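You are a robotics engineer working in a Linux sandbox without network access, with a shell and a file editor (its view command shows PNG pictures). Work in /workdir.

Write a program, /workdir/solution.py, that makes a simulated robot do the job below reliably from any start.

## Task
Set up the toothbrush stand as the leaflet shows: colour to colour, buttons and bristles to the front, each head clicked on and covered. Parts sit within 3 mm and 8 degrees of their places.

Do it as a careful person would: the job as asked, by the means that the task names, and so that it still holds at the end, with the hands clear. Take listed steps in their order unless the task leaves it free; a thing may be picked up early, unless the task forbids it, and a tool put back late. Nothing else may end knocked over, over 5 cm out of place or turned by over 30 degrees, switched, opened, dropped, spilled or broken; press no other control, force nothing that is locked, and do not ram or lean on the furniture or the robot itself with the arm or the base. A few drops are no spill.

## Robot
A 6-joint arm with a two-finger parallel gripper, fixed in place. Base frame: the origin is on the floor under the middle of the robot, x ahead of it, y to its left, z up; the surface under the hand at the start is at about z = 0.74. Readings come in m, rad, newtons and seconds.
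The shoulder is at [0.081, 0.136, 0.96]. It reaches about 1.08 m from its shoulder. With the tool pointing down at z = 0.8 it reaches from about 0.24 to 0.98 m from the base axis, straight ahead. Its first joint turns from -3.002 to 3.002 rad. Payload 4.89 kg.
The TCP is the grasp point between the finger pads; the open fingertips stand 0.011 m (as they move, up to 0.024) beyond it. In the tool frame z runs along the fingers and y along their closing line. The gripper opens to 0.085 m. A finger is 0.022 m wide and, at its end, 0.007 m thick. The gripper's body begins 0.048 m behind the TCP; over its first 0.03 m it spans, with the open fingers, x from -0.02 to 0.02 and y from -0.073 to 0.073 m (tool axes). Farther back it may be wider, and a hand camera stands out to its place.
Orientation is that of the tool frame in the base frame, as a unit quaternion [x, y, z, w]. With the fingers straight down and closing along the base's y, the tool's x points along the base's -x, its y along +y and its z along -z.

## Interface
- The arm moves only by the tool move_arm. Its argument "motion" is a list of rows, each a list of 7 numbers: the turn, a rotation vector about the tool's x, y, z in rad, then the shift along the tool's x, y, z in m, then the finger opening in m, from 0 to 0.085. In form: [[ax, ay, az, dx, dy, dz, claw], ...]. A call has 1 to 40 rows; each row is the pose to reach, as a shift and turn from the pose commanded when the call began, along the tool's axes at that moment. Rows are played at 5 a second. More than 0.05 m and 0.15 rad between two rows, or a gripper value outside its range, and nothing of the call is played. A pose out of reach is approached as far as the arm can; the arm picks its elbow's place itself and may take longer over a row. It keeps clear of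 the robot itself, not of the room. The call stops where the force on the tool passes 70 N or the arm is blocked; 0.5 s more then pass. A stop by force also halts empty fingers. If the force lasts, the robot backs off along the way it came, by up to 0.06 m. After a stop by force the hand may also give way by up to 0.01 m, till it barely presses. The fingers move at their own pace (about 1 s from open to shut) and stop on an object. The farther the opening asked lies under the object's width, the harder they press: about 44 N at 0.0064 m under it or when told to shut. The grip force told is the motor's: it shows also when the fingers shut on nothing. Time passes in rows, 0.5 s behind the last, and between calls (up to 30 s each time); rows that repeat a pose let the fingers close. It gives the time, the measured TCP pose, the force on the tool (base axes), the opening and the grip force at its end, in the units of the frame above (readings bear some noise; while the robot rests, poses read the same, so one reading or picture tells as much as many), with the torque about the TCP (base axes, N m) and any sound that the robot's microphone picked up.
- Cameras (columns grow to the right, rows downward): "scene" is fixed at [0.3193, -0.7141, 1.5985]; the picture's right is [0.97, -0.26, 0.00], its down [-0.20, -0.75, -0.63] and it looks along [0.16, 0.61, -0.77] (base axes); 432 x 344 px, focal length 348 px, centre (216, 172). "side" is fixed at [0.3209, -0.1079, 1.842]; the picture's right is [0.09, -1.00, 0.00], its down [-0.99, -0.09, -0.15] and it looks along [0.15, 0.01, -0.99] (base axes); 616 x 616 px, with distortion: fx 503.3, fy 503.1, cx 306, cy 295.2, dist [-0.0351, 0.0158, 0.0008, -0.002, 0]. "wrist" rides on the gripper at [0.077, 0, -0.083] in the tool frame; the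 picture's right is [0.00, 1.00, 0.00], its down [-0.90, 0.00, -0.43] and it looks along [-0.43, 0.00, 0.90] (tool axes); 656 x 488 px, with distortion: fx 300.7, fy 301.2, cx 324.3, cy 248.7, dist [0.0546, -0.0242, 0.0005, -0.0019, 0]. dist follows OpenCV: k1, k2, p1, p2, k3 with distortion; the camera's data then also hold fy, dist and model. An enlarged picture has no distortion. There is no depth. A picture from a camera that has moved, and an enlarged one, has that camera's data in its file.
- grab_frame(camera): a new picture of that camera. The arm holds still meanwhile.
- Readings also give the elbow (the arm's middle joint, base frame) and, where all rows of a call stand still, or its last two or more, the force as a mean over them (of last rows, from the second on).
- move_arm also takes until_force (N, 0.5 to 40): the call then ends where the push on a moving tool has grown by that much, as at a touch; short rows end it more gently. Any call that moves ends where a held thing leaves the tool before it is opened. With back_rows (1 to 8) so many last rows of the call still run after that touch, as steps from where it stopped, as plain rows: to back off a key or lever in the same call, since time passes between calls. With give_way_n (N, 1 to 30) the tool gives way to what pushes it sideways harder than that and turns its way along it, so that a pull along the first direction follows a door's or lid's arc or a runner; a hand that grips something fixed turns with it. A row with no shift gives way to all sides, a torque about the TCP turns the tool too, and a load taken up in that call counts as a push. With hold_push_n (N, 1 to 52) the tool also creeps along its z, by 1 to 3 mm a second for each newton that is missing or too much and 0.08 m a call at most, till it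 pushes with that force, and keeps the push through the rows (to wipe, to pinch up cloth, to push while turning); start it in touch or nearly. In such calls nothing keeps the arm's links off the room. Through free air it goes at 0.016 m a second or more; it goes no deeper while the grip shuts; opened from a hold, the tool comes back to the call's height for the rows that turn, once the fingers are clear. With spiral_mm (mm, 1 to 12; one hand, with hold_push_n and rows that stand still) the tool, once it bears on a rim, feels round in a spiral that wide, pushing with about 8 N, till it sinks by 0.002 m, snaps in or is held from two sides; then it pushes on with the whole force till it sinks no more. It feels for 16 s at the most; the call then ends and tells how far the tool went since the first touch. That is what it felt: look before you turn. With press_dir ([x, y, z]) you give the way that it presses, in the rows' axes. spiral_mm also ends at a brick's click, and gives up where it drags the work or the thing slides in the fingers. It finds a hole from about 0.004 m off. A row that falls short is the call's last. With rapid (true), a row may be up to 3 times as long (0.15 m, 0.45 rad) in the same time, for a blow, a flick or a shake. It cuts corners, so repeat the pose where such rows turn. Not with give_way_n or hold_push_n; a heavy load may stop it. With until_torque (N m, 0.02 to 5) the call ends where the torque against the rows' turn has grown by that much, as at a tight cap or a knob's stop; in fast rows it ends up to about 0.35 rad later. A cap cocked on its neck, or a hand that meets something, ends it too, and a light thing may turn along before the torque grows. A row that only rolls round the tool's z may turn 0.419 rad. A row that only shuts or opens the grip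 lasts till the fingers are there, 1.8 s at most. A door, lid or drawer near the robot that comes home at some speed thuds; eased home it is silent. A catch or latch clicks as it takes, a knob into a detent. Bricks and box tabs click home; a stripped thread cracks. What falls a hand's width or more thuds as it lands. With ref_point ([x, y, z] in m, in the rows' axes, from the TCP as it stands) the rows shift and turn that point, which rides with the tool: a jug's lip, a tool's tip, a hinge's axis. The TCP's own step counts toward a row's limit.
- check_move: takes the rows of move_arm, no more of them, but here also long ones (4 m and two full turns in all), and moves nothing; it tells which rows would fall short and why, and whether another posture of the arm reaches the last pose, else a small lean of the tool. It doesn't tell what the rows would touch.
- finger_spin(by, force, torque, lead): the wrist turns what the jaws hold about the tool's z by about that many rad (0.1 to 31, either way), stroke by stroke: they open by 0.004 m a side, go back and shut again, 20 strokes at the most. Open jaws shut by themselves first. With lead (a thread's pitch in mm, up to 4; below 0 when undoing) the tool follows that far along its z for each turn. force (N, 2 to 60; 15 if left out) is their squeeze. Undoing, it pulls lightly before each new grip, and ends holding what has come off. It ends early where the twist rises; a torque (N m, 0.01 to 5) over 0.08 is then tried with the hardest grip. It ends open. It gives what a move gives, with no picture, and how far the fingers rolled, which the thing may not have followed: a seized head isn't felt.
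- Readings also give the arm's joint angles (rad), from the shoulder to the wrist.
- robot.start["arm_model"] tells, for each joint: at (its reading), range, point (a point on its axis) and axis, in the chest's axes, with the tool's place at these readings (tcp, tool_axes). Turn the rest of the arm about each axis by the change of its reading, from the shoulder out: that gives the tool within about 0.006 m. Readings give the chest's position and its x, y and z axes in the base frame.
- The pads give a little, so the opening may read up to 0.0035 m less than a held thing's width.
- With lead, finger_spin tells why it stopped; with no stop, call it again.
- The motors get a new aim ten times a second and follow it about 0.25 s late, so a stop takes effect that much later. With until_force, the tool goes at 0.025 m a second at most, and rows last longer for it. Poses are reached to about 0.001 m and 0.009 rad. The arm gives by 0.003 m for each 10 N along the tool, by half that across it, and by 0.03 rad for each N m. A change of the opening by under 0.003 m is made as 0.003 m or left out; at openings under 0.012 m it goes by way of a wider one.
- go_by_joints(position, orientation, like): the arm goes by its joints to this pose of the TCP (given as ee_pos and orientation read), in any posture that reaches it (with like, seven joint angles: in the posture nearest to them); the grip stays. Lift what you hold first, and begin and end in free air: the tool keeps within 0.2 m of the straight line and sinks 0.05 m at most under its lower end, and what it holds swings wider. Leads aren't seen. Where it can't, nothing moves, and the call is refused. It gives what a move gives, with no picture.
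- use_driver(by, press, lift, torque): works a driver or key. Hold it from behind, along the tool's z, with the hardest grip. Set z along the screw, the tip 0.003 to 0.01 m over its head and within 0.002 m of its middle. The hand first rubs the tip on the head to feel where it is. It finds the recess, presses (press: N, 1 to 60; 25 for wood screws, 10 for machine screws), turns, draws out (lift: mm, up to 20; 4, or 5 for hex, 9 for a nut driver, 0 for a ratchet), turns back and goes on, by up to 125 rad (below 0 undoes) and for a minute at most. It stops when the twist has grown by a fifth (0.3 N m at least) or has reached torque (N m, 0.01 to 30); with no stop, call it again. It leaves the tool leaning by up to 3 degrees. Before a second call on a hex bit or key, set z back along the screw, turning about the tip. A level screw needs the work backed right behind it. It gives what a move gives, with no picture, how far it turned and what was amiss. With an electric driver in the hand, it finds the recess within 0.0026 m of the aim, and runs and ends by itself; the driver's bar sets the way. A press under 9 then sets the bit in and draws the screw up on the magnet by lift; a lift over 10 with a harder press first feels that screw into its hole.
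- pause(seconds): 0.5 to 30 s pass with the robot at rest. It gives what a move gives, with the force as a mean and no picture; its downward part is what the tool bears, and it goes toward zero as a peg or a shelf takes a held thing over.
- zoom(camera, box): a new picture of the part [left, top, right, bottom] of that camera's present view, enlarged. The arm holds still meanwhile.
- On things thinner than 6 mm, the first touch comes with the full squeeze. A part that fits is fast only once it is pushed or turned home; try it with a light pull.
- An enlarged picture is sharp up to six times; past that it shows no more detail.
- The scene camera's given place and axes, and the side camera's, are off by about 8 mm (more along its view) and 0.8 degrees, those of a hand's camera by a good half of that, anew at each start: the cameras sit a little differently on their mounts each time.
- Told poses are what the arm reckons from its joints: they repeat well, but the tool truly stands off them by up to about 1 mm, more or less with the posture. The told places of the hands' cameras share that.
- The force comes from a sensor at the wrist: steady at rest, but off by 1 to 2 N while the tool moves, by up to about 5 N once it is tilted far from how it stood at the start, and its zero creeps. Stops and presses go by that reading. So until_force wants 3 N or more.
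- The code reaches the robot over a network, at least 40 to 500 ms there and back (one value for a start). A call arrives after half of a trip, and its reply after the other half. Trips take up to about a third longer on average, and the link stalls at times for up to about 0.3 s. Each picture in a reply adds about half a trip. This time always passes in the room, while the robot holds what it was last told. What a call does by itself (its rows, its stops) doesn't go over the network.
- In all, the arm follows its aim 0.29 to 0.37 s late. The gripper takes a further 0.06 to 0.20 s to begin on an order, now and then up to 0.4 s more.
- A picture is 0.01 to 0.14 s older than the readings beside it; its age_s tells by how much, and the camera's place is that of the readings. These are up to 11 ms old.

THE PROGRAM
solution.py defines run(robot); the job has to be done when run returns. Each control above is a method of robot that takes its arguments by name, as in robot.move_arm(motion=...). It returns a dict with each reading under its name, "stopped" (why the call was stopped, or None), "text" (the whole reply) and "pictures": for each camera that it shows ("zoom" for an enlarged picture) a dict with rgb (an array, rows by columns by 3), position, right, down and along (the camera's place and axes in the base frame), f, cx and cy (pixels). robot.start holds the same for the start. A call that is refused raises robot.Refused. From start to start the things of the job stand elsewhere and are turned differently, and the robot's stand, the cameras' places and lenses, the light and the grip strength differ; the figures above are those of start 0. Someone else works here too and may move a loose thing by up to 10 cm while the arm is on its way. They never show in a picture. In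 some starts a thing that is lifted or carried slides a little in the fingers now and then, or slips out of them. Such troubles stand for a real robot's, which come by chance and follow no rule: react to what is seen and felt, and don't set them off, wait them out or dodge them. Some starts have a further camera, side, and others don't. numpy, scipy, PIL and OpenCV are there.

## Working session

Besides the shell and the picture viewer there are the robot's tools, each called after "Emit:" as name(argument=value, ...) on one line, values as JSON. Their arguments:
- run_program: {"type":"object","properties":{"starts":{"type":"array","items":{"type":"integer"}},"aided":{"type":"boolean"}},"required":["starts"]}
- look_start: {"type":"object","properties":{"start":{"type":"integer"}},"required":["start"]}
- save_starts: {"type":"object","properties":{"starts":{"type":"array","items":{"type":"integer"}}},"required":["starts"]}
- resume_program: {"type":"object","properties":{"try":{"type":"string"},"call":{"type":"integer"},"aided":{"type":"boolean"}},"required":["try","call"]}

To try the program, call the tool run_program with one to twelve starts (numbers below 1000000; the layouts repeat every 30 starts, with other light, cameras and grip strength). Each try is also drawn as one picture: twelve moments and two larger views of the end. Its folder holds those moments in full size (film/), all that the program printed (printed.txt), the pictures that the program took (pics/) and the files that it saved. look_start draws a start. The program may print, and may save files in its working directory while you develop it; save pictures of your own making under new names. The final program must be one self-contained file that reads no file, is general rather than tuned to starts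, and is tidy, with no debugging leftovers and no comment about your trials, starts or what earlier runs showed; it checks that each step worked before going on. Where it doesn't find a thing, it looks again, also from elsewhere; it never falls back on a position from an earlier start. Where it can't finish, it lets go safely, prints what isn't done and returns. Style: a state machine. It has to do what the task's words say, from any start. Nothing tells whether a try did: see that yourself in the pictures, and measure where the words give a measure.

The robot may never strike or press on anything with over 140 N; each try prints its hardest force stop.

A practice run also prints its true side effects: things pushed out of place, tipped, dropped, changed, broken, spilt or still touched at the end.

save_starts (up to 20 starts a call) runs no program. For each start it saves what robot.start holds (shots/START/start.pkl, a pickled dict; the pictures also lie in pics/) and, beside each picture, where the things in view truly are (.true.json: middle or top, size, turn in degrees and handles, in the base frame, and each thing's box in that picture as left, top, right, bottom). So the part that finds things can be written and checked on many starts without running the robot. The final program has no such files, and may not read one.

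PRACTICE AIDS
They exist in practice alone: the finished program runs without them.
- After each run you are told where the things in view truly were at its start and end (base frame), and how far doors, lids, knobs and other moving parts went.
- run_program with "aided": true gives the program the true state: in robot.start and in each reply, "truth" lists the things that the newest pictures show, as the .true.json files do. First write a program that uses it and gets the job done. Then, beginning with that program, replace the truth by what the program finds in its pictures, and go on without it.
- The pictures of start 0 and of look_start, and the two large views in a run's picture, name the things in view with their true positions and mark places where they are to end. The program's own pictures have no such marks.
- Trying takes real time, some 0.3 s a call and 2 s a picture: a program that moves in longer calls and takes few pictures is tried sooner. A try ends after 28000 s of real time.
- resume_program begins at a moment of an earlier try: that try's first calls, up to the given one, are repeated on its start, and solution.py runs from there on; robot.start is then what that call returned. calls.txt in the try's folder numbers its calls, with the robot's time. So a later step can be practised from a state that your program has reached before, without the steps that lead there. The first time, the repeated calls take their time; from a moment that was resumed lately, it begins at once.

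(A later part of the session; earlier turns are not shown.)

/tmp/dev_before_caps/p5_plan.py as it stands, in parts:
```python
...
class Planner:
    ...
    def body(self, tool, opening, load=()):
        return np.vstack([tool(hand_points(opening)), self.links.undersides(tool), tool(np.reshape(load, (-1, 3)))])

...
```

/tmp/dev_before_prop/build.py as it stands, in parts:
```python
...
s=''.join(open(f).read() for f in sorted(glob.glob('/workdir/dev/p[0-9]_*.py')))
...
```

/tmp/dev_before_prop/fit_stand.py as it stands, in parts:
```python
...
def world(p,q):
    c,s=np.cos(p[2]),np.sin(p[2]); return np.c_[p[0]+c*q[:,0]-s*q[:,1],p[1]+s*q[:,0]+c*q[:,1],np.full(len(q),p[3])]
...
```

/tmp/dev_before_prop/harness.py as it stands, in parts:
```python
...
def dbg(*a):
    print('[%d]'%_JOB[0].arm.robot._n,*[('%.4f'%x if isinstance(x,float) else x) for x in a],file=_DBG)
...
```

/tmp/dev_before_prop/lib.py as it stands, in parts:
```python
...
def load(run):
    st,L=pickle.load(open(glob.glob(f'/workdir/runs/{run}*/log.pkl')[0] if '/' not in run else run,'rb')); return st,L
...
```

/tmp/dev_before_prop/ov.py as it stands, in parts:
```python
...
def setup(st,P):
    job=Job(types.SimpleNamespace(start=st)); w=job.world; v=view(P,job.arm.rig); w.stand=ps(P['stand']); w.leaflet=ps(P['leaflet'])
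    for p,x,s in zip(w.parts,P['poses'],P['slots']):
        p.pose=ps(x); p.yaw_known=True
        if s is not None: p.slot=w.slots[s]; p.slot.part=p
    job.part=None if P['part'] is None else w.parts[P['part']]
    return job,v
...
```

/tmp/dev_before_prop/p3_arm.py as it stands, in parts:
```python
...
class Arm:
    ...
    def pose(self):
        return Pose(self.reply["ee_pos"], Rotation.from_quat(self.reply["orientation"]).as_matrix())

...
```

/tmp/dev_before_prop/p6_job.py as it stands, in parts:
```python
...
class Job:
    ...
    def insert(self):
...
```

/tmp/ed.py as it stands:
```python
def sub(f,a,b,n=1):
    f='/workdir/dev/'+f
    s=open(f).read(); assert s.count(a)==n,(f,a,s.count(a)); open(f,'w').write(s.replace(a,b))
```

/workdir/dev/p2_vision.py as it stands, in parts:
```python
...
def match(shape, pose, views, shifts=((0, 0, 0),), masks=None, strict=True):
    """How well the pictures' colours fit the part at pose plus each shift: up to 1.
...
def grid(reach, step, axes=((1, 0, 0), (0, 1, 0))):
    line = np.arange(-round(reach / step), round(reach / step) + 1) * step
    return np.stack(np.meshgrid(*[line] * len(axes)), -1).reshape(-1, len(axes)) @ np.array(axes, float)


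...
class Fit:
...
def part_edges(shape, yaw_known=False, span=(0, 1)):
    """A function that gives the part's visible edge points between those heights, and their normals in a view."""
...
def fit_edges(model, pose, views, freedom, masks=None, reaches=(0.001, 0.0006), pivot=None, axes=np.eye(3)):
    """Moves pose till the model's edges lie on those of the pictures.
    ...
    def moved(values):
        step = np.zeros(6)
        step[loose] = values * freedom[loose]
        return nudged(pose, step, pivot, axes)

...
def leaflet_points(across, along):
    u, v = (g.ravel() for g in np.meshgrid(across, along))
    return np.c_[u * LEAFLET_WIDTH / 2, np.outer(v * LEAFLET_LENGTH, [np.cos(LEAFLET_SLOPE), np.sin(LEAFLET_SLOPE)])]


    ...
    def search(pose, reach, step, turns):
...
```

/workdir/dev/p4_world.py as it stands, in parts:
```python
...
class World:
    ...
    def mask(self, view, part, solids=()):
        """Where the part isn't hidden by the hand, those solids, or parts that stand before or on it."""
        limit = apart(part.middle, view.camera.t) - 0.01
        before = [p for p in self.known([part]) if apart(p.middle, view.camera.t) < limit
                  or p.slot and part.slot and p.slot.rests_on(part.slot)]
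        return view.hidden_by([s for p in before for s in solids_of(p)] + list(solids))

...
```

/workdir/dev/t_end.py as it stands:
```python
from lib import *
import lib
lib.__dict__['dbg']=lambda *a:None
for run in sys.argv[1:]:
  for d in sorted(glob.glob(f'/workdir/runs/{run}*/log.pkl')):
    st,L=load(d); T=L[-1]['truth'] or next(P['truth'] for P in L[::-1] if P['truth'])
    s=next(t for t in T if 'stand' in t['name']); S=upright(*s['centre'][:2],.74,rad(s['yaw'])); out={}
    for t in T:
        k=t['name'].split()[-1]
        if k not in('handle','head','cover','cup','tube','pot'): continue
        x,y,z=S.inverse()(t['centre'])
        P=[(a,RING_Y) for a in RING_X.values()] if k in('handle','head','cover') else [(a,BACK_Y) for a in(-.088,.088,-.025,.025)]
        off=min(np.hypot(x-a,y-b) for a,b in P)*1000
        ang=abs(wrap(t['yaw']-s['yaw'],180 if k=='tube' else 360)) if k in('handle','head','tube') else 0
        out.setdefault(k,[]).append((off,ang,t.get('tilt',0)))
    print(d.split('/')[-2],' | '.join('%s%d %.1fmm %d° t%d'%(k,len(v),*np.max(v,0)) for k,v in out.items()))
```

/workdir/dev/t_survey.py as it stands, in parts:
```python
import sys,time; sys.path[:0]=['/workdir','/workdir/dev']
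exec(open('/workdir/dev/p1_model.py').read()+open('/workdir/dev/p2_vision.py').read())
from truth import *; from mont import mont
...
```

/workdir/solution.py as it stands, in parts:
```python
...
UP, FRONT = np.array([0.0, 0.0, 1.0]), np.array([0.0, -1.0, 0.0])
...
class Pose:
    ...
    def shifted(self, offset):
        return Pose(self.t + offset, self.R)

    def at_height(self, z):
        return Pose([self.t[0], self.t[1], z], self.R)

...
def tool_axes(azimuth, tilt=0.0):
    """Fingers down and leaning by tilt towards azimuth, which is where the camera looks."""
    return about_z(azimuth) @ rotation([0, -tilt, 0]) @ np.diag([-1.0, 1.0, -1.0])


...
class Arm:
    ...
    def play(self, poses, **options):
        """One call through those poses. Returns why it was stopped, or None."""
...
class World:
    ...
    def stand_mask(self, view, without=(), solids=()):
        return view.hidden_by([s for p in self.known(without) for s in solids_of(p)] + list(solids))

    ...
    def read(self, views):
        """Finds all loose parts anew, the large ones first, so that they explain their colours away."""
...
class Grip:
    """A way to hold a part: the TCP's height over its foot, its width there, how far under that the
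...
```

Emit:
run_program(starts=[123,124,125,126,127,128,129,130], aided=true)

```text
start 123: the program ran to its end; ended at 729 s after 350 calls; force stops 0; side effects: none; picture: runs/033_start123/film.png
truly, at the start (base frame, m): toothbrush stand middle [0.587, -0.121, 0.754], turned -85.0 degrees; red toothbrush handle middle [0.433, 0.028, 0.818], turned -80.0 degrees; head cover middle [0.403, -0.269, 0.756], turned 174.0 degrees; yellow toothbrush handle middle [0.635, 0.128, 0.818], turned -88.0 degrees; head cover middle [0.53, -0.374, 0.756], turned -74.0 degrees; green toothbrush handle middle [0.586, 0.095, 0.818], turned -29.0 degrees; head cover middle [0.566, -0.435, 0.756], turned -102.0 degrees; blue toothbrush handle middle [0.424, 0.116, 0.818], turned -78.0 degrees; head cover middle [0.475, -0.356, 0.756], turned -142.0 degrees; rinse cup middle [0.762, 0.262, 0.779], turned -115.0 degrees; toothpaste tube middle [0.476, 0.212, 0.8], turned -108.0 degrees; floss pot middle [0.387, -0.39, 0.764], turned 133.0 degrees; rinse cup middle [0.533, -0.514, 0.779], turned 51.0 degrees; red brush head middle [0.626, -0.43, 0.786], turned -96.0 degrees; yellow brush head middle [0.636, -0.343, 0.786], turned -96.0 degrees; green brush head middle [0.622, -0.474, 0.786], turned -96.0 degrees
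truly, at the end (base frame, m): toothbrush stand middle [0.587, -0.121, 0.754], turned -85.0 degrees; red toothbrush handle middle [0.544, -0.04, 0.826], turned -84.0 degrees; head cover middle [0.545, -0.04, 0.942], turned -120.0 degrees; yellow toothbrush handle middle [0.548, -0.097, 0.826], turned -85.0 degrees; head cover middle [0.55, -0.097, 0.941], turned -24.0 degrees; green toothbrush handle middle [0.553, -0.153, 0.826], turned -84.0 degrees; head cover middle [0.56, -0.208, 0.942], turned -53.0 degrees; blue toothbrush handle middle [0.558, -0.208, 0.826], turned -85.0 degrees; head cover middle [0.555, -0.153, 0.941], turned -77.0 degrees; rinse cup middle [0.625, -0.206, 0.787], turned -170.0 degrees; toothpaste tube middle [0.615, -0.094, 0.808], turned -85.0 degrees; floss pot middle [0.62, -0.144, 0.772], turned 123.0 degrees; rinse cup middle [0.609, -0.031, 0.787], turned 101.0 degrees; red brush head middle [0.544, -0.04, 0.919], turned -84.0 degrees; yellow brush head middle [0.548, -0.097, 0.919], turned -85.0 degrees; green brush head middle [0.553, -0.153, 0.919], turned -84.0 degrees
The stand is set up.
pictures 113 real 710 s

start 124: the program ran to its end; ended at 814 s after 439 calls; force stops 0; side effects: none; picture: runs/033_start124/film.png
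truly, at the start (base frame, m): toothbrush stand middle [0.697, -0.12, 0.754], turned -86.0 degrees; red toothbrush handle middle [0.591, 0.153, 0.818], turned -68.0 degrees; head cover middle [0.645, -0.3, 0.756], turned 97.0 degrees; yellow toothbrush handle middle [0.746, 0.104, 0.818], turned -147.0 degrees; head cover middle [0.511, -0.329, 0.756], turned -90.0 degrees; green toothbrush handle middle [0.704, 0.171, 0.818], turned -36.0 degrees; head cover middle [0.634, -0.357, 0.756], turned -98.0 degrees; blue toothbrush handle middle [0.622, 0.062, 0.818], turned -101.0 degrees; head cover middle [0.596, -0.499, 0.756], turned -105.0 degrees; rinse cup middle [0.542, -0.152, 0.779], turned -129.0 degrees; toothpaste tube middle [0.708, 0.328, 0.8], turned 133.0 degrees; floss pot middle [0.81, -0.259, 0.764], turned 20.0 degrees; rinse cup middle [0.813, -0.427, 0.779], turned -138.0 degrees; red brush head middle [0.738, -0.427, 0.786], turned -89.0 degrees; yellow brush head middle [0.736, -0.339, 0.786], turned -89.0 degrees; green brush head middle [0.739, -0.471, 0.786], turned -89.0 degrees
truly, at the end (base frame, m): toothbrush stand middle [0.697, -0.121, 0.754], turned -86.0 degrees; red toothbrush handle middle [0.655, -0.039, 0.826], turned -86.0 degrees; head cover middle [0.656, -0.039, 0.941], turned 159.0 degrees; yellow toothbrush handle middle [0.658, -0.095, 0.826], turned -86.0 degrees; head cover middle [0.664, -0.151, 0.941], turned -41.0 degrees; green toothbrush handle middle [0.662, -0.151, 0.826], turned -86.0 degrees; head cover middle [0.66, -0.095, 0.941], turned -34.0 degrees; blue toothbrush handle middle [0.665, -0.207, 0.826], turned -88.0 degrees; head cover middle [0.667, -0.207, 0.941], turned -41.0 degrees; rinse cup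 middle [0.721, -0.031, 0.787], turned -98.0 degrees; toothpaste tube middle [0.726, -0.093, 0.808], turned 94.0 degrees; floss pot middle [0.728, -0.144, 0.772], turned -21.0 degrees; rinse cup middle [0.732, -0.206, 0.787], turned -120.0 degrees; red brush head middle [0.654, -0.039, 0.919], turned -86.0 degrees; yellow brush head middle [0.658, -0.095, 0.919], turned -86.0 degrees; green brush head middle [0.662, -0.151, 0.919], turned -85.0 degrees
approach: the cup isn't where it seemed to be
carry: the arm was stopped (stopped in row 10: the held thing left the tool; the commanded pose is now the measured one)
The stand is set up.
pictures 148 real 788 s

start 125: the program ran to its end; ended at 729 s after 344 calls; force stops 0; side effects: none; picture: runs/033_start125/film.png
truly, at the start (base frame, m): toothbrush stand middle [0.599, -0.029, 0.754], turned -90.0 degrees; red toothbrush handle middle [0.632, 0.217, 0.818], turned -67.0 degrees; head cover middle [0.467, -0.22, 0.756], turned -100.0 degrees; yellow toothbrush handle middle [0.662, 0.154, 0.818], turned -117.0 degrees; head cover middle [0.523, -0.261, 0.756], turned -35.0 degrees; green toothbrush handle middle [0.636, 0.291, 0.818], turned -50.0 degrees; head cover middle [0.525, -0.341, 0.756], turned -76.0 degrees; blue toothbrush handle middle [0.48, 0.103, 0.818], turned -72.0 degrees; head cover middle [0.461, -0.334, 0.756], turned -112.0 degrees; rinse cup middle [0.591, 0.378, 0.779], turned 135.0 degrees; toothpaste tube middle [0.721, -0.04, 0.8], turned 114.0 degrees; floss pot middle [0.572, -0.419, 0.764], turned 69.0 degrees; rinse cup middle [0.42, -0.064, 0.779], turned 49.0 degrees; red brush head middle [0.649, -0.291, 0.786], turned -116.0 degrees; yellow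 brush head middle [0.688, -0.212, 0.786], turned -116.0 degrees; green brush head middle [0.63, -0.331, 0.786], turned -116.0 degrees
truly, at the end (base frame, m): toothbrush stand middle [0.599, -0.03, 0.754], turned -90.0 degrees; red toothbrush handle middle [0.562, 0.055, 0.826], turned -88.0 degrees; head cover middle [0.563, 0.055, 0.941], turned -55.0 degrees; yellow toothbrush handle middle [0.563, -0.002, 0.826], turned -89.0 degrees; head cover middle [0.564, -0.003, 0.941], turned -109.0 degrees; green toothbrush handle middle [0.563, -0.058, 0.826], turned -89.0 degrees; head cover middle [0.565, -0.058, 0.941], turned -46.0 degrees; blue toothbrush handle middle [0.563, -0.114, 0.826], turned -89.0 degrees; head cover middle [0.565, -0.114, 0.942], turned -51.0 degrees; rinse cup middle [0.63, -0.117, 0.787], turned 75.0 degrees; toothpaste tube middle [0.63, -0.004, 0.808], turned 91.0 degrees; floss pot middle [0.63, -0.055, 0.772], turned 10.0 degrees; rinse cup middle [0.629, 0.059, 0.787], turned 65.0 degrees; red brush head middle [0.562, 0.055, 0.919], turned -89.0 degrees; yellow brush head middle [0.563, -0.002, 0.919], turned -88.0 degrees; green brush head middle [0.563, -0.058, 0.919], turned -90.0 degrees
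The stand is set up.
pictures 112 real 692 s

start 126: the program ran to its end; ended at 881 s after 375 calls; force stops 0; side effects: none; picture: runs/033_start126/film.png
truly, at the start (base frame, m): toothbrush stand middle [0.559, 0.011, 0.754], turned -100.0 degrees; red toothbrush handle middle [0.398, 0.165, 0.818], turned -72.0 degrees; head cover middle [0.518, -0.23, 0.756], turned -82.0 degrees; yellow toothbrush handle middle [0.524, 0.213, 0.818], turned -134.0 degrees; head cover middle [0.582, -0.272, 0.756], turned -116.0 degrees; green toothbrush handle middle [0.596, 0.323, 0.818], turned -64.0 degrees; head cover middle [0.417, -0.263, 0.756], turned -99.0 degrees; blue toothbrush handle middle [0.432, 0.104, 0.818], turned -101.0 degrees; head cover middle [0.437, -0.41, 0.756], turned -127.0 degrees; rinse cup middle [0.809, 0.242, 0.779], turned 115.0 degrees; toothpaste tube middle [0.689, 0.178, 0.8], turned 93.0 degrees; floss pot middle [0.52, -0.367, 0.764], turned 96.0 degrees; rinse cup middle [0.615, -0.376, 0.779], turned 6.0 degrees; red brush head middle [0.717, -0.184, 0.786], turned -102.0 degrees; yellow brush head middle [0.735, -0.098, 0.786], turned -102.0 degrees; green brush head middle [0.709, -0.227, 0.786], turned -102.0 degrees
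truly, at the end (base frame, m): toothbrush stand middle [0.559, 0.011, 0.754], turned -100.0 degrees; red toothbrush handle middle [0.538, 0.1, 0.826], turned -100.0 degrees; head cover middle [0.539, 0.1, 0.941], turned -166.0 degrees; yellow toothbrush handle middle [0.528, 0.045, 0.826], turned -101.0 degrees; head cover middle [0.53, 0.044, 0.941], turned -81.0 degrees; green toothbrush handle middle [0.518, -0.01, 0.826], turned -101.0 degrees; head cover middle [0.519, -0.011, 0.942], turned 176.0 degrees; blue toothbrush handle middle [0.507, -0.065, 0.826], turned -105.0 degrees; head cover middle [0.509, -0.066, 0.942], turned -77.0 degrees; rinse cup middle [0.604, 0.092, 0.787], turned 90.0 degrees; toothpaste tube middle [0.592, 0.03, 0.808], turned -101.0 degrees; floss pot middle [0.583, -0.02, 0.772], turned 56.0 degrees; rinse cup middle [0.572, -0.081, 0.787], turned 26.0 degrees; red brush head middle [0.538, 0.1, 0.919], turned -101.0 degrees; yellow brush head middle [0.528, 0.045, 0.919], turned -101.0 degrees; green brush head middle [0.518, -0.01, 0.919], turned -101.0 degrees
carry: the arm was stopped (stopped in row 19: the held thing left the tool; the commanded pose is now the measured one)
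The stand is set up.
pictures 124 real 793 s

start 127: the program ran to its end; ended at 747 s after 418 calls; force stops 0; side effects: none; picture: runs/033_start127/film.png
truly, at the start (base frame, m): toothbrush stand middle [0.617, -0.09, 0.754], turned 108.0 degrees; red toothbrush handle middle [0.466, 0.171, 0.818], turned -84.0 degrees; head cover middle [0.503, -0.295, 0.756], turned -66.0 degrees; yellow toothbrush handle middle [0.602, 0.128, 0.818], turned -135.0 degrees; head cover middle [0.494, -0.349, 0.756], turned -112.0 degrees; green toothbrush handle middle [0.487, 0.239, 0.818], turned -59.0 degrees; head cover middle [0.488, -0.411, 0.756], turned -70.0 degrees; blue toothbrush handle middle [0.448, 0.071, 0.818], turned -103.0 degrees; head cover middle [0.482, -0.501, 0.756], turned -112.0 degrees; rinse cup middle [0.429, -0.023, 0.779], turned -143.0 degrees; toothpaste tube middle [0.809, 0.16, 0.8], turned 45.0 degrees; floss pot middle [0.563, -0.496, 0.764], turned 104.0 degrees; rinse cup middle [0.79, -0.116, 0.779], turned 26.0 degrees; red brush head middle [0.586, -0.385, 0.786], turned -80.0 degrees; yellow brush head middle [0.571, -0.298, 0.786], turned -80.0 degrees; green brush head middle [0.593, -0.428, 0.786], turned -80.0 degrees
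truly, at the end (base frame, m): toothbrush stand middle [0.617, -0.09, 0.754], turned 108.0 degrees; red toothbrush handle middle [0.678, -0.158, 0.826], turned 112.0 degrees; head cover middle [0.677, -0.159, 0.941], turned 12.0 degrees; yellow toothbrush handle middle [0.661, -0.105, 0.826], turned 107.0 degrees; head cover middle [0.659, -0.106, 0.941], turned -18.0 degrees; green toothbrush handle middle [0.644, -0.052, 0.826], turned 107.0 degrees; head cover middle [0.643, -0.053, 0.941], turned 39.0 degrees; blue toothbrush handle middle [0.627, 0.001, 0.826], turned 106.0 degrees; head cover middle [0.625, 0.0, 0.941], turned -19.0 degrees; rinse cup middle [0.562, -0.015, 0.787], turned -125.0 degrees; toothpaste tube middle [0.596, -0.123, 0.808], turned -75.0 degrees; floss pot middle [0.581, -0.074, 0.772], turned -103.0 degrees; rinse cup middle [0.615, -0.183, 0.787], turned 14.0 degrees; red brush head middle [0.678, -0.158, 0.919], turned 108.0 degrees; yellow brush head middle [0.661, -0.105, 0.919], turned 108.0 degrees; green brush head middle [0.644, -0.052, 0.919], turned 108.0 degrees
approach: the cover isn't where it seemed to be
The stand is set up.
pictures 125 real 739 s

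start 128: the program ran to its end; ended at 755 s after 380 calls; force stops 0; side effects: none; picture: runs/033_start128/film.png
truly, at the start (base frame, m): toothbrush stand middle [0.621, -0.038, 0.754], turned -86.0 degrees; red toothbrush handle middle [0.636, 0.206, 0.818], turned -60.0 degrees; head cover middle [0.64, -0.264, 0.756], turned -60.0 degrees; yellow toothbrush handle middle [0.779, 0.115, 0.818], turned -130.0 degrees; head cover middle [0.559, -0.278, 0.756], turned 11.0 degrees; green toothbrush handle middle [0.583, 0.264, 0.818], turned -95.0 degrees; head cover middle [0.678, -0.213, 0.756], turned 88.0 degrees; blue toothbrush handle middle [0.511, 0.116, 0.818], turned -108.0 degrees; head cover middle [0.652, -0.371, 0.756], turned -93.0 degrees; rinse cup middle [0.787, 0.024, 0.779], turned -35.0 degrees; toothpaste tube middle [0.721, 0.197, 0.8], turned -5.0 degrees; floss pot middle [0.502, -0.193, 0.764], turned -8.0 degrees; rinse cup middle [0.884, -0.378, 0.779], turned -15.0 degrees; red brush head middle [0.789, -0.297, 0.786], turned -72.0 degrees; yellow brush head middle [0.761, -0.213, 0.786], turned -72.0 degrees; green brush head middle [0.802, -0.339, 0.786], turned -72.0 degrees
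truly, at the end (base frame, m): toothbrush stand middle [0.621, -0.038, 0.754], turned -86.0 degrees; red toothbrush handle middle [0.578, 0.042, 0.826], turned -85.0 degrees; head cover middle [0.584, -0.012, 0.941], turned -26.0 degrees; yellow toothbrush handle middle [0.582, -0.013, 0.826], turned -85.0 degrees; head cover middle [0.588, -0.069, 0.941], turned 61.0 degrees; green toothbrush handle middle [0.587, -0.069, 0.826], turned -86.0 degrees; head cover middle [0.579, 0.042, 0.942], turned 167.0 degrees; blue toothbrush handle middle [0.591, -0.125, 0.826], turned -87.0 degrees; head cover middle [0.592, -0.125, 0.941], turned -44.0 degrees; rinse cup middle [0.644, 0.052, 0.787], turned -16.0 degrees; toothpaste tube middle [0.649, -0.012, 0.808], turned -86.0 degrees; floss pot middle [0.652, -0.062, 0.772], turned -34.0 degrees; rinse cup middle [0.657, -0.124, 0.787], turned -8.0 degrees; red brush head middle [0.578, 0.042, 0.919], turned -86.0 degrees; yellow brush head middle [0.582, -0.013, 0.919], turned -86.0 degrees; green brush head middle [0.587, -0.069, 0.919], turned -87.0 degrees
approach: the yellow handle can't be made out where it seemed to be
The stand is set up.
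pictures 135 real 729 s

start 129: the program ran to its end; ended at 651 s after 354 calls; force stops 0; side effects: none; picture: runs/033_start129/film.png
truly, at the start (base frame, m): toothbrush stand middle [0.705, -0.108, 0.754], turned -87.0 degrees; red toothbrush handle middle [0.707, 0.154, 0.818], turned -110.0 degrees; head cover middle [0.599, -0.251, 0.756], turned -113.0 degrees; yellow toothbrush handle middle [0.759, 0.1, 0.818], turned -123.0 degrees; head cover middle [0.67, -0.335, 0.756], turned -120.0 degrees; green toothbrush handle middle [0.635, 0.195, 0.818], turned -78.0 degrees; head cover middle [0.586, -0.348, 0.756], turned -97.0 degrees; blue toothbrush handle middle [0.64, 0.133, 0.818], turned -134.0 degrees; head cover middle [0.656, -0.41, 0.756], turned 6.0 degrees; rinse cup middle [0.758, 0.264, 0.779], turned 166.0 degrees; toothpaste tube middle [0.679, 0.284, 0.8], turned 16.0 degrees; floss pot middle [0.801, -0.411, 0.764], turned -77.0 degrees; rinse cup middle [0.674, -0.605, 0.779], turned 105.0 degrees; red brush head middle [0.736, -0.434, 0.786], turned -94.0 degrees; yellow brush head middle [0.742, -0.346, 0.786], turned -94.0 degrees; green brush head middle [0.732, -0.478, 0.786], turned -94.0 degrees
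truly, at the end (base frame, m): toothbrush stand middle [0.705, -0.108, 0.754], turned -87.0 degrees; red toothbrush handle middle [0.664, -0.025, 0.826], turned -83.0 degrees; head cover middle [0.666, -0.026, 0.941], turned 85.0 degrees; yellow toothbrush handle middle [0.667, -0.082, 0.826], turned -87.0 degrees; head cover middle [0.669, -0.081, 0.941], turned -73.0 degrees; green toothbrush handle middle [0.669, -0.138, 0.826], turned -88.0 degrees; head cover middle [0.671, -0.138, 0.942], turned -49.0 degrees; blue toothbrush handle middle [0.672, -0.193, 0.826], turned -87.0 degrees; head cover middle [0.674, -0.193, 0.941], turned 39.0 degrees; rinse cup middle [0.731, -0.019, 0.787], turned 139.0 degrees; toothpaste tube middle [0.734, -0.081, 0.808], turned -87.0 degrees; floss pot middle [0.736, -0.132, 0.772], turned -120.0 degrees; rinse cup middle [0.739, -0.194, 0.787], turned 138.0 degrees; red brush head middle [0.664, -0.025, 0.919], turned -86.0 degrees; yellow brush head middle [0.667, -0.082, 0.919], turned -86.0 degrees; green brush head middle [0.669, -0.138, 0.919], turned -86.0 degrees
The stand is set up.
pictures 118 real 643 s

start 130: the program ran to its end; ended at 648 s after 341 calls; force stops 0; side effects: none; picture: runs/033_start130/film.png
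truly, at the start (base frame, m): toothbrush stand middle [0.644, -0.01, 0.754], turned -87.0 degrees; red toothbrush handle middle [0.486, 0.232, 0.818], turned -82.0 degrees; head cover middle [0.568, -0.218, 0.756], turned -91.0 degrees; yellow toothbrush handle middle [0.671, 0.222, 0.818], turned -123.0 degrees; head cover middle [0.453, -0.126, 0.756], turned -124.0 degrees; green toothbrush handle middle [0.596, 0.242, 0.818], turned -82.0 degrees; head cover middle [0.522, -0.209, 0.756], turned -58.0 degrees; blue toothbrush handle middle [0.477, 0.15, 0.818], turned -131.0 degrees; head cover middle [0.606, -0.394, 0.756], turned 174.0 degrees; rinse cup middle [0.47, 0.071, 0.779], turned 97.0 degrees; toothpaste tube middle [0.445, 0.342, 0.8], turned -87.0 degrees; floss pot middle [0.627, -0.465, 0.764], turned -115.0 degrees; rinse cup middle [0.747, -0.329, 0.779], turned 38.0 degrees; red brush head middle [0.823, -0.273, 0.786], turned -89.0 degrees; yellow brush head middle [0.822, -0.185, 0.786], turned -89.0 degrees; green brush head middle [0.824, -0.317, 0.786], turned -89.0 degrees
truly, at the end (base frame, m): toothbrush stand middle [0.644, -0.01, 0.754], turned -87.0 degrees; red toothbrush handle middle [0.601, 0.072, 0.826], turned -87.0 degrees; head cover middle [0.603, 0.072, 0.941], turned -43.0 degrees; yellow toothbrush handle middle [0.605, 0.016, 0.826], turned -86.0 degrees; head cover middle [0.606, 0.016, 0.941], turned -105.0 degrees; green toothbrush handle middle [0.608, -0.041, 0.826], turned -87.0 degrees; head cover middle [0.61, -0.041, 0.941], turned -10.0 degrees; blue toothbrush handle middle [0.611, -0.096, 0.826], turned -86.0 degrees; head cover middle [0.613, -0.097, 0.941], turned -168.0 degrees; rinse cup middle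 [0.668, 0.079, 0.787], turned 131.0 degrees; toothpaste tube middle [0.673, 0.017, 0.808], turned -86.0 degrees; floss pot middle [0.675, -0.034, 0.772], turned -141.0 degrees; rinse cup middle [0.679, -0.096, 0.787], turned 42.0 degrees; red brush head middle [0.601, 0.072, 0.919], turned -85.0 degrees; yellow brush head middle [0.605, 0.016, 0.919], turned -86.0 degrees; green brush head middle [0.608, -0.041, 0.919], turned -86.0 degrees
The stand is set up.
pictures 113 real 638 s
```

```bash
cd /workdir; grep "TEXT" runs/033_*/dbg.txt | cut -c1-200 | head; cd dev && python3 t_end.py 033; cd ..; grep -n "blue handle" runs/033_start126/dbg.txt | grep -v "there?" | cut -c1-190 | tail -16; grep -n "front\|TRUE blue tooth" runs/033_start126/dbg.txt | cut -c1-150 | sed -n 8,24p
```

```text
033_start123 handle4 1.3mm 1° t0 | cover4 2.6mm 0° t3 | cup2 0.4mm 0° t0 | tube1 0.6mm 0° t0 | pot1 1.2mm 0° t0 | head3 1.3mm 1° t0
033_start124 handle4 1.1mm 2° t0 | cover4 2.0mm 0° t3 | cup2 1.3mm 0° t0 | tube1 1.3mm 0° t0 | pot1 0.7mm 0° t0 | head3 0.8mm 1° t0
033_start125 handle4 1.0mm 2° t0 | cover4 3.0mm 0° t2 | cup2 1.4mm 0° t0 | tube1 1.4mm 1° t0 | pot1 1.0mm 0° t0 | head3 1.0mm 2° t0
033_start126 handle4 1.0mm 5° t0 | cover4 2.8mm 0° t1 | cup2 1.3mm 0° t0 | tube1 1.0mm 1° t0 | pot1 1.7mm 0° t0 | head3 0.9mm 1° t0
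033_start127 handle4 0.8mm 4° t0 | cover4 2.0mm 0° t3 | cup2 0.9mm 0° t0 | tube1 0.2mm 3° t0 | pot1 1.5mm 0° t0 | head3 0.5mm 0° t0
033_start128 handle4 1.2mm 1° t0 | cover4 2.1mm 0° t4 | cup2 0.8mm 0° t0 | tube1 1.0mm 0° t0 | pot1 1.3mm 0° t0 | head3 1.2mm 1° t0
033_start129 handle4 1.1mm 4° t0 | cover4 2.6mm 0° t3 | cup2 0.8mm 0° t0 | tube1 0.6mm 0° t0 | pot1 0.7mm 0° t0 | head3 1.1mm 1° t0
033_start130 handle4 1.7mm 1° t0 | cover4 1.9mm 0° t3 | cup2 1.4mm 0° t0 | tube1 0.6mm 1° t0 | pot1 0.7mm 0° t0 | head3 1.7mm 2° t0
348:[156] == INSPECT blue handle t 377.4000
350:[158]    locate blue handle moved [ 0.4158 -0.8109] at [0.4321 0.1035] yaw 0.0 share 0.8177 166 colour 0.7164
352:[158] == APPROACH blue handle t 380.8000
361:[161]    locate blue handle moved [0.0505 0.0623] at [0.4322 0.1036] yaw -100.1 share 0.8066 146 colour 0.7027
362:[161] == GRASP blue handle t 383.8000
367:[165] == CARRY blue handle t 397.0000
370:[166] == AIM blue handle t 400.3000
372:[167]    held blue handle | foot [ 0.2  0.7 -0.3] turn [ 0.1 -0. ] share 0.40 64 | foot [ -0.6   1.  -14. ] turn [0.6 0. ] share 0.72 133 | foot [-16.9  -0.4 -13.3] turn [0.1 8.6] share 
375:[167] == INSERT blue handle t 400.3000
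378:[168] == RELEASE blue handle t 407.1000
381:[170] == VERIFY blue handle t 411.4000
384:[172]    locate blue handle moved [-0.3917  0.2059] at [ 0.5068 -0.065 ] yaw -100.4 share 0.6564 107 colour 0.6624
386:[172]    VERIFY blue handle off 0.4425 lean 0.0000 angle 4.1563 seated True
387:[172] == CHOOSE blue handle t 414.2000
626:[292]    locate blue handle moved [0.1046 0.379 ] at [ 0.5069 -0.0646] yaw -104.5 share 0.7373 87 colour 0.4424
631:[294]    locate blue handle moved [0.1516 0.1306] at [ 0.507  -0.0649] yaw -104.5 share 0.7647 91 colour 0.4815
351:[158]    front -100.0517 0.7860 0.9132
371:[167]    TRUE blue toothbrush handle [ 0.507 -0.065  0.865] -104.0000 {'tilt': 1, 'foot_top_z': [0.786, 0.944]}
383:[172]    TRUE blue toothbrush handle [ 0.507 -0.065  0.826] -105.0000 {'tilt': 0, 'foot_top_z': [0.748, 0.905]}
385:[172]    front -104.5133 0.7847 0.9958
391:[174]    front -101.0983 1.6119 0.9986
451:[202]    front -102.1109 2.1676 0.9964
505:[232]    front -97.0638 2.3347 0.8790
557:[256]    front -100.6057 0.8221 0.9918
609:[283]    front -102.2633 1.4806 0.9996
```

```bash
cd /workdir && grep -n -B9 "TROUBLE" runs/033_start128/dbg.txt | cut -c1-190; grep -n "TRUE yellow tooth" runs/033_start128/dbg.txt | cut -c1-150 | head -4
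```

```text
257-[120]    play 10  [0.7363 0.144  0.9396] e [-0.2  0.4  0.1] F [-1.5, 0.3, 0.5] w 0.0374 g 0.0000  
258-[121]    locate yellow handle moved [0.372 0.077] at [0.7784 0.1153] yaw -128.5 share 0.8515 172 colour 0.8133
259-[121]    front -130.5706 0.7772 0.9995
260-[121] == APPROACH yellow handle t 245.9000
261-[121]    plan 0.1140  az -75.5706 tilt 15.0000
262-[122]    play 9  [0.7784 0.115  0.9511] e [-0.  -0.3 -0.1] F [-0.2, -0.1, 0.2] w 0.0374 g 0.1000  
263-[123]    there? yellow handle 0.7726
264-[123]    there? cup 0.6449
265-[124]    locate yellow handle moved [ 0.0651 -0.5723] at [0.7785 0.1147] yaw -130.6 share 0.3957 55 colour 0.7825
266:[124] !! TROUBLE APPROACH the yellow handle can't be made out where it seemed to be
332:[172]    TRUE yellow toothbrush handle [ 0.581 -0.013  0.88 ] -86.0000 {'tilt': 1, 'foot_top_z': [0.802, 0.959]}
338:[174]    TRUE yellow toothbrush handle [ 0.581 -0.014  0.865] -85.0000 {'tilt': 0, 'foot_top_z': [0.786, 0.943]}
350:[179]    TRUE yellow toothbrush handle [ 0.582 -0.013  0.826] -85.0000 {'tilt': 0, 'foot_top_z': [0.748, 0.905]}
```

```bash
cd /workdir && python3 - <<'EOF'
import re,glob,numpy as np,collections
D=collections.defaultdict(list)
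for f in sorted(glob.glob('runs/02[89]*/dbg.txt')+glob.glob('runs/03[1-9]*/dbg.txt')):
    state=''
    for l in open(f):
        m=re.match(r'\[(\d+)\] == (\w+)',l)
        if m: state=m[2]; continue
        c=re.match(r'\[(\d+)\]',l); c=c and c[1]; r=f.split('/')[1]
        m=re.search(r'locate (?:\w+ )?(\w+) moved.*share ([\d.]+) (\d+) colour ([-\d.]+)',l)
        if m: D[state,m[1]].append((float(m[2]),int(m[3]),float(m[4]),r,c))
        m=re.search(r'held (?:\w+ )?(\w+) \|',l)
        if m: D['HELD',m[1]].append((max(map(float,re.findall(r'share ([\d.]+)',l))),0,1,r,c))
        m=re.search(r'\]\s+stand \[.*\] \S+ ([\d.]+) (\d+)',l)
        if m: D['AIM','stand'].append((float(m[1]),int(m[2]),1,r,c))
for k,v in sorted(D.items()):
    v.sort(); print(k,len(v),'p5 %.2f med %.2f'%tuple(np.percentile([x[0] for x in v],[5,50])),[(round(x[0],2),round(x[2],1),x[3][:3]+x[3][9:],x[4]) for x in v[:3] if x[0]<.5])
EOF
cd dev && python3 ov.py 3 0.6 033_start128:124,121,165
```

```text
('AIM', 'handle') 329 p5 0.65 med 0.75 []
('AIM', 'head') 321 p5 0.72 med 0.85 []
('AIM', 'stand') 635 p5 0.93 med 1.00 []
('APPROACH', 'cover') 165 p5 0.86 med 0.92 [(0.08, 0.4, '032120', '362')]
('APPROACH', 'cup') 80 p5 0.78 med 0.89 []
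('APPROACH', 'floss') 41 p5 0.85 med 0.91 []
('APPROACH', 'handle') 165 p5 0.67 med 0.81 [(0.4, 0.8, '033128', '124')]
('APPROACH', 'head') 164 p5 0.75 med 0.87 []
('APPROACH', 'tube') 40 p5 0.76 med 0.82 []
('HELD', 'cover') 323 p5 0.87 med 0.93 []
('HELD', 'cup') 160 p5 0.73 med 0.81 []
('HELD', 'floss') 83 p5 0.89 med 0.94 []
('HELD', 'handle') 319 p5 0.67 med 0.77 [(0.29, 1, '032121', '112'), (0.34, 1, '032121', '110')]
('HELD', 'head') 334 p5 0.84 med 0.94 [(0.43, 1, '02878', '263')]
('HELD', 'tube') 80 p5 0.69 med 0.77 []
('INSPECT', 'handle') 209 p5 0.66 med 0.79 []
('INSPECT', 'head') 202 p5 0.85 med 0.96 []
('INSPECT', 'tube') 40 p5 0.57 med 0.74 []
('VERIFY', 'cover') 160 p5 0.87 med 0.93 []
('VERIFY', 'cup') 82 p5 0.83 med 0.91 []
('VERIFY', 'floss') 40 p5 0.88 med 0.92 []
('VERIFY', 'handle') 160 p5 0.59 med 0.72 [(0.47, 0.6, '02996', '174'), (0.49, 0.4, '03198', '117')]
('VERIFY', 'head') 161 p5 0.76 med 0.86 []
('VERIFY', 'tube') 40 p5 0.63 med 0.77 []
   locate yellow handle moved [ 0.065 -0.572] at [0.778 0.115] yaw -130.6 share 0.39568345323741005 55 colour 0.7825459800880405
   locate yellow handle moved [0.372 0.077] at [0.778 0.115] yaw -128.5 share 0.8514851485148515 172 colour 0.8132875478669632
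```

View /tmp/m.png

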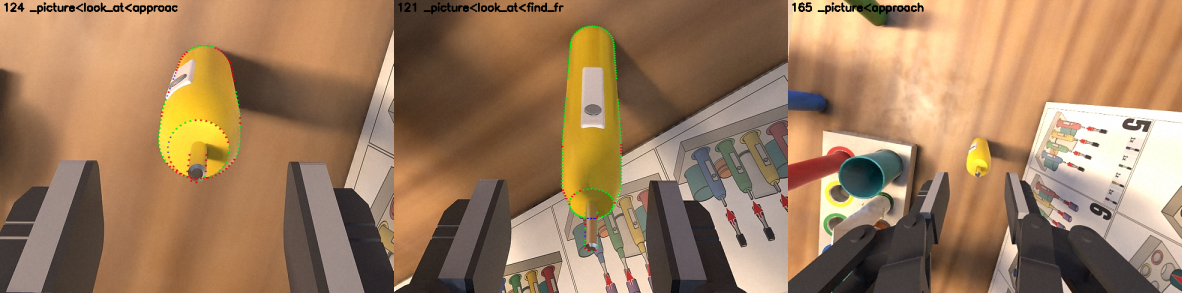

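```bash
cd /workdir && grep -n "locate yellow handle\|plan 0.11" runs/033_start128/dbg.txt | cut -c1-150 | head -9; cd dev; python3 - <<'EOF'
from ov import *
st,L=load('033_start128'); P=min(L,key=lambda P:abs(P['call']-124)); job,v=setup(st,P); p=job.part
print('age',P.get('age_s'), 'f',P['f'])
m=part_edges(p.shape,True); mask=job.world.mask(v,p)
for fr in ([.002,.002,0,0,0,0],[.002,.002,.001,0,0,0],[.002,.002,0,.01,.01,0]):
    f=fit_edges(m,p.pose,[v],fr,[mask]); print(fr,round(f.share,2),(f.pose.t-p.pose.t)*1000,np.degrees(f.pose.lean))
EOF
```

```text
214:[100]    plan 0.1140  az 7.9497 tilt 0.0000
255:[119]    locate yellow handle moved [0.3387 2.4225] at [0.778  0.1152] yaw 0.0 share 0.8374 170 colour 0.8092
258:[121]    locate yellow handle moved [0.372 0.077] at [0.7784 0.1153] yaw -128.5 share 0.8515 172 colour 0.8133
261:[121]    plan 0.1140  az -75.5706 tilt 15.0000
265:[124]    locate yellow handle moved [ 0.0651 -0.5723] at [0.7785 0.1147] yaw -130.6 share 0.3957 55 colour 0.7825
313:[161]    locate yellow handle moved [0.6857 0.628 ] at [0.778  0.1149] yaw 0.0 share 0.7624 154 colour 0.8095
316:[163]    locate yellow handle moved [ 0.1818 -0.197 ] at [0.7782 0.1148] yaw -128.0 share 0.7980 162 colour 0.8055
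319:[163]    plan 0.1140  az -75.4139 tilt 15.0000
322:[166]    locate yellow handle moved [0.19   0.3282] at [0.7784 0.1151] yaw -130.4 share 0.7101 98 colour 0.7743
age 0.095 f 1008.0
[0.002, 0.002, 0, 0, 0, 0] 0.5 [ 0.109 -0.408  0.   ] 0.0
[0.002, 0.002, 0.001, 0, 0, 0] 0.51 [ 0.084 -0.34   0.268] 0.0
[0.002, 0.002, 0, 0.01, 0.01, 0] 0.73 [-0.399 -0.748  0.   ] 0.2763699752385809
```

```bash
cd /workdir && cat dev/build.py && python3 dev/build.py && wc solution.py && (python3 -m pyflakes solution.py 2>&1 | head); grep -n "dbg\|_tb\|truth\|open(\|pickle" solution.py; python3 - <<'EOF'
import ast,re,collections
src=open('/workdir/solution.py').read(); t=ast.parse(src)
words=collections.Counter(re.findall(r'[A-Za-z_]\w*',src))
names=set()
for n in ast.walk(t):
    if isinstance(n,(ast.FunctionDef,ast.ClassDef)): names.add(n.name)
    elif isinstance(n,ast.Name) and isinstance(n.ctx,ast.Store): names.add(n.id)
    elif isinstance(n,ast.Attribute) and isinstance(n.ctx,ast.Store): names.add(n.attr)
    elif isinstance(n,ast.alias): names.add(n.asname or n.name)
print('once only:',[n for n in names if words[n]<2])
for f in ast.walk(t):
    if isinstance(f,ast.FunctionDef):
        st={n.id for n in ast.walk(f) if isinstance(n,ast.Name) and isinstance(n.ctx,ast.Store)}|{a.arg for a in f.args.args}
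        ld={n.id for n in ast.walk(f) if isinstance(n,ast.Name) and isinstance(n.ctx,ast.Load)}
        u=st-ld-{'_','self'}
        if u: print('unused in',f.name,u)
L=src.split('\n'); print('over 120:',sum(len(l)>120 for l in L),'over 130:',sum(len(l)>130 for l in L),'max',max(map(len,L)))
print([ (i+1,l.strip()) for i,l in enumerate(L) if '#' in l and '----' not in l])
EOF
```

```text
import sys,glob
s=''.join(open(f).read() for f in sorted(glob.glob('/workdir/dev/p[0-9]_*.py')))
if len(sys.argv)>1:
    s+=open('/workdir/dev/harness.py').read()
    for f in sys.argv[2:]: s+='\n'+open(f).read()
else:
    import re
    s=''.join(l for l in s.splitlines(True) if not l.lstrip().startswith('dbg('))
open('/workdir/solution.py','w').write(s); compile(s,'solution.py','exec')
  2285  13771 113028 solution.py
python3.13: No module named pyflakes
once only: ['__matmul__', 'withdraw', 'make_room', 'release', 'approach', '__call__', 'inspect', 'recover', 'review', 'report', 'insert', 'carry']
over 120: 35 over 130: 6 max 144
[(118, "COVER_BACK = 0.0012  # a head's top edge lies behind its axis, and a cover hangs level only over that edge"), (325, '# Hue range (degrees, in log chromaticity about white) and least saturation of each colour.'), (329, '# Weights of log red, green and blue that grow from each colour towards white.'), (1506, '# A handle is held low only where the pads keep off its button; a head and the tube by their flat sides.'), (1613, 'points[:, 2] = np.maximum(points[:, 2], points[:, 2].min() + 0.008)  # the tips may come near what is under them'), (1767, 'SURVEY = auto()      # look over the table and find everything'), (1768, "CALIBRATE = auto()   # measure the stand and the camera's mount"), (1769, 'CHOOSE = auto()      # the next place of the leaflet and a part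 for it'), (1770, 'EXAMINE = auto()     # find how a part rests that may have fallen'), (1771, 'INSPECT = auto()     # find which way the part is turned'), (1772, 'APPROACH = auto()    # go over it and see that all is still where it was'), (1773, "MAKE_ROOM = auto()   # turn to a neighbour that is in the hand's way"), (1775, 'SET_DOWN = auto()    # put the part on a free spot of the table'), (1777, 'AIM = auto()         # measure the part in the fingers and the place under it'), (1779, 'CLICK = auto()       # push a head home with the fingers that hold it'), (1781, 'VERIFY = auto()      # see that the part sits as it should'), (1782, 'PRESS = auto()       # push a head home with the shut fingers'), (1783, 'REVIEW = auto()      # see that all is still in its place'), (1790, "# Survey stops: distance and bearing of the TCP, the tool's turn from the bearing and its tilt (degrees)."), (1797, '# Where to try next when a part has met the rim of its place: tool x and y.')]
```

```bash
cd /workdir && grep -n "" dev/p[0-9]_*.py | awk -F: '{l=$0; sub(/^[^:]*:[^:]*:/,"",l); if (length(l)>120 && l !~ /^ *dbg\(/) print $1":"$2":"l}' | sed 's/^dev\///; s/_[a-z]*\.py//'
```

```text
p1:301:        blocks.append([(-.015, .015, s * h, s * (h + .031), e - .038), (-.02, .02, s * .008, s * max(.063, h + .031), -.056)])
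p2:233:            shifts = np.outer(np.linspace(-0.48, 0.48, 9) * shape.height, along)[:, None] + grid(0.007, 0.007, [np.cross(UP, along)])
p2:436:    """Fits a part that rests near one of those poses, which differ in yaw alone. play: how far its height may be off."""
p2:438:    pose, _ = slide_to_match(shape, roughly_match(shape, poses, views, masks)[0], views, 0.012 if lying else 0.02, masks)
p2:460:    swings = [nudged(pose, np.r_[0, 0, 0, 0, a, 0], tool.t, axes) for a in np.arange(-0.2, 0.2, 0.0012 / part.shape.length)]
p2:462:    fits = [fit_edges(model, start, [view], [.0006, .0004, .0015, .006, .012, 0], [mask], (.0015, .001, .0006), tool.t, axes)
p2:519:            pose = turned[np.argmax([stand_match(p, views, masks=masks)[0] - 1e-4 * abs(k - 4) for k, p in enumerate(turned)])]
p2:547:    inside = np.vstack([leaflet_points(np.linspace(-.96, .96, 7), [.02, .08]), leaflet_points([-.96, .96], [.25, .45, .65, .85]),
p3:122:        return [(x, y, heading(pose.R[:, 2]), half, shape.radius - radius, radius, pose(shape.points)[:, 2].max(), play)]
p4:114:        """A part that couldn't be made out in its place counts as there if it was felt to go home and the survey shows it."""
p4:129:        return sum(apart(tool.t, snag.t) < 0.015 and np.linalg.norm(turn_of(snag.R.T @ tool.R)) < 0.6 for snag in self.snags)
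p4:134:        fit = fit_edges(stand_edges, self.stand, near, [.004, .004, 0, 0, 0, .02], [self.stand_mask(v) for v in near], (.004, .002))
p4:159:            pose = best_pose(model, shape, [pose.spun(a) for a in rad(np.arange(0, 180, 6))], view, grid(reach, 0.001), mask)
p4:164:            poses = [nudged(level, np.r_[0, 0, 0, rad(a), 0, 0], pivot, self.stand.R) for a in (range(-9, 10, 3) if hangs else [0])]
p4:165:            fits.append(fit_edges(model, best_pose(model, shape, poses, view, grid(reach, 0.0007), mask), [view], freedom, [mask], pivot=pivot))
p4:181:        """The best fit to close views among all ways in which the part can rest there: flat, or with an end propped up."""
p4:186:            fits += [fit_resting(shape, [shape.resting(x, y, support, lean, a) for a in yaws], views, masks) for yaws in quarters]
p4:191:                poses = [shape.resting(x, y, part.support, shape.leans[1] + rise, flat.yaw + a) for a in (-0.15, 0, 0.15)]
p4:262:            turns = rad(np.arange(0, 360, 15) if 0 < lean < np.pi else np.arange(0, 180, 20) if part.kind == "tube" else [0])
p5:26:         "tube": [Grip(.080, .0235, .004, .007, (0, 180), give=0.105), Grip(.100, .0163, .004, .007, (0, 180), 0.008, 0.105)],
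p5:31:FALLEN_GRIPS = {"cup": [Grip(.046, .0525, .004, .008), Grip(.02, .050, .004, .005, cost=0.005), Grip(.066, .055, .004, .005, cost=0.005)],
p5:56:    """The indices of the points on the way from the first to the second with the least sum of length times risk; or None."""
p5:96:        """A way to just over goal on which a slip would do least harm: low, round things and off the table's edges; or None."""
p5:116:        floors = [self.floor(p, opening, obstacles, load, 0.8 * margin(p), False) - 0.8 * margin(p) + self.LIFT for p in path]
p5:142:        """The ways to take a standing part with the tool leaning by tilt degrees: (room, cost, grasp), the best first."""
p5:189:        return bool(self.route(grasp.tool(part.pose), grasp.tool(pose), grasp.grip.width, obstacles, grasp.held(part.shape.points)))
p5:215:        near.sort(key=lambda p: apart(p.middle, part.middle) + (not self.any_grasps(part, self.world.obstacles([part, p]))))
p5:251:                best = max(best, (self.room(tool, grasp.grip.opening, obstacles) - 0.001 * askew, pose), key=lambda b: b[0])
p5:277:                options.append((self.hindrance(tool, marks + 0.015 * part.fallen * UP, others) + 1e-4 * (abs(turn) - tilt), tool))
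p6:193:            tool = Pose(about_z(rad(bearing)) @ [distance, 0, world.table + 0.34], tool_axes(rad(bearing + turn), rad(tilt)))
p6:220:            tool = self.planner.viewpoint(corners.mean(0), heading(world.stand.t) + rad(turn), rad(tilt), 0.31, self.obstacles)
p6:244:        slot = next((s for s in world.slots if not s.done and s.tries < MOST_TRIES and (not s.base or s.base.done)), None)
p6:343:        arm.move(goal.at_height(arm.aim.t[2]), goal.at_height(min(goal.t[2] + 0.03 + self.droop, arm.aim.t[2])), step=0.025)
p6:394:        way = [entry.at_height(min(entry.t[2] + slot.depth + 0.007, arm.aim.t[2])), entry.shifted(0.7 * slot.depth * UP),
p6:453:        off = apart(part.middle, place(part.shape.middle) - self.world.stand.R @ [0, COVER_BACK * (part.kind == "cover"), 0])
```

```bash
cd /workdir && cp solution.py /tmp/before_wrap.py && python3 - <<'EOF'
import glob
F={f.split('/')[-1][:2]:f for f in glob.glob('dev/p[0-9]_*.py')}
L={k:open(f).read().split('\n') for k,f in F.items()}
# (file, line, text at which the next line begins): aligned with the innermost open bracket
W=[('p1',301,'(-.02, .02, s * .008'),('p2',438,'0.012 if lying'),('p2',460,'for a in'),('p2',462,'(.0015, .001'),('p2',519,'for k, p in'),
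('p2',547,'leaflet_points([-.96, .96]'),('p3',122,'pose(shape.points)[:, 2].max()'),('p4',129,'for snag in'),('p4',134,'[self.stand_mask(v)'),
('p4',159,'view, grid(reach'),('p4',164,'for a in'),('p4',165,'[view], freedom'),('p4',186,'for yaws in'),('p4',191,'for a in'),
('p4',262,'np.arange(0, 180, 20)'),('p5',26,'Grip(.100'),('p5',31,'Grip(.066'),('p5',116,'for p in path'),('p5',189,'grasp.held('),
('p5',215,'+ (not self'),('p5',251,'key=lambda'),('p5',277,'+ 1e-4'),('p6',193,'tool_axes(rad'),('p6',220,'0.31, self'),('p6',244,'if not s.done'),
('p6',343,'goal.at_height(min'),('p6',394,'entry.shifted(0.7'),('p6',453,'place(part.shape')]
D={('p2',233):'''            shifts = (np.outer(np.linspace(-0.48, 0.48, 9) * shape.height, along)[:, None]
                      + grid(0.007, 0.007, [np.cross(UP, along)]))''',
('p2',436):'    """Fits a part that rests near one of those poses, which differ in yaw alone; its height may be off by play."""',
('p4',114):'        """A doubtful part counts as in its place if it was felt to go home and the survey shows it there."""',
('p4',181):'        """The best fit to close views among the ways in which the part can rest: flat, or with an end propped up."""',
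('p5',56):'    """The points\' indices along the way from the first to the second with the least length times risk; or None."""',
('p5',96):'        """A way to just over goal on which a slip does least harm: low, round things, off the edges; or None."""',
('p5',142):'        """The ways to take a standing part with the tool leaning by tilt degrees: (room, cost, grasp), best first."""'}
for k,n,at in W:
    l=L[k][n-1]; i=l.index(at); st=[]
    for j,c in enumerate(l[:i]):
        if c in '([{': st.append(j)
        elif c in ')]}' and st: st.pop()
    L[k][n-1]=l[:i].rstrip()+'\n'+' '*(st[-1]+1)+l[i:]
for (k,n),t in D.items(): L[k][n-1]=t
for k,f in F.items(): open(f,'w').write('\n'.join(L[k]))
import sys; sys.path.insert(0,'/tmp')
from ed import sub
sub('p6_job.py','''               entry.shifted(0.7 * slot.depth * UP),
               goal.shifted(0.4''','''               entry.shifted(0.7 * slot.depth * UP), goal.shifted(0.4''')
sub('p2_vision.py','''[.25, .45, .65, .85]),
                        leaflet_points([-.5, 0''','''[.25, .45, .65, .85]), leaflet_points([-.5, 0''')
EOF
python3 dev/build.py && python3 - <<'EOF'
import ast
def norm(f):
    t=ast.parse(open(f).read())
    for n in ast.walk(t):
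        if isinstance(n,(ast.FunctionDef,ast.ClassDef,ast.Module)) and ast.get_docstring(n): n.body[0].value.value=''
    return ast.dump(t)
print('same code:',norm('/tmp/before_wrap.py')==norm('/workdir/solution.py'))
L=open('/workdir/solution.py').read().split('\n'); print([(i+1,len(l)) for i,l in enumerate(L) if len(l)>120], sum(l!=l.rstrip() for l in L))
EOF
grep -n -B3 -A3 "^# ------------------------------------------------------------------" solution.py | grep -c . ; grep -n -B2 "^# -----------" solution.py | cut -c1-70
```

```text
same code: True
[] 0
87
24-
25-
26:# -----------------------------------------------------------------
--
102-
103-
104:# ----------------------------------------------------------------
--
285-
286-
287:# ----------------------------------------------------------------
--
322-
323-
324:# ----------------------------------------------------------------
--
471-
472-
473:# ----------------------------------------------------------------
--
606-
607-
608:# ----------------------------------------------------------------
--
817-
818-
819:# ----------------------------------------------------------------
--
966-
967-
968:# ----------------------------------------------------------------
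--
1211-
1212-
1213:# ---------------------------------------------------------------
--
1499-
1500-
1501:# ---------------------------------------------------------------
--
1784-
1785-
1786:# ---------------------------------------------------------------
```

```bash
cd /workdir && cp solution.py /tmp/final_v1.py && md5sum solution.py
```

```text
51183170bb7888d2b03bea46b1d1ad17  solution.py
```

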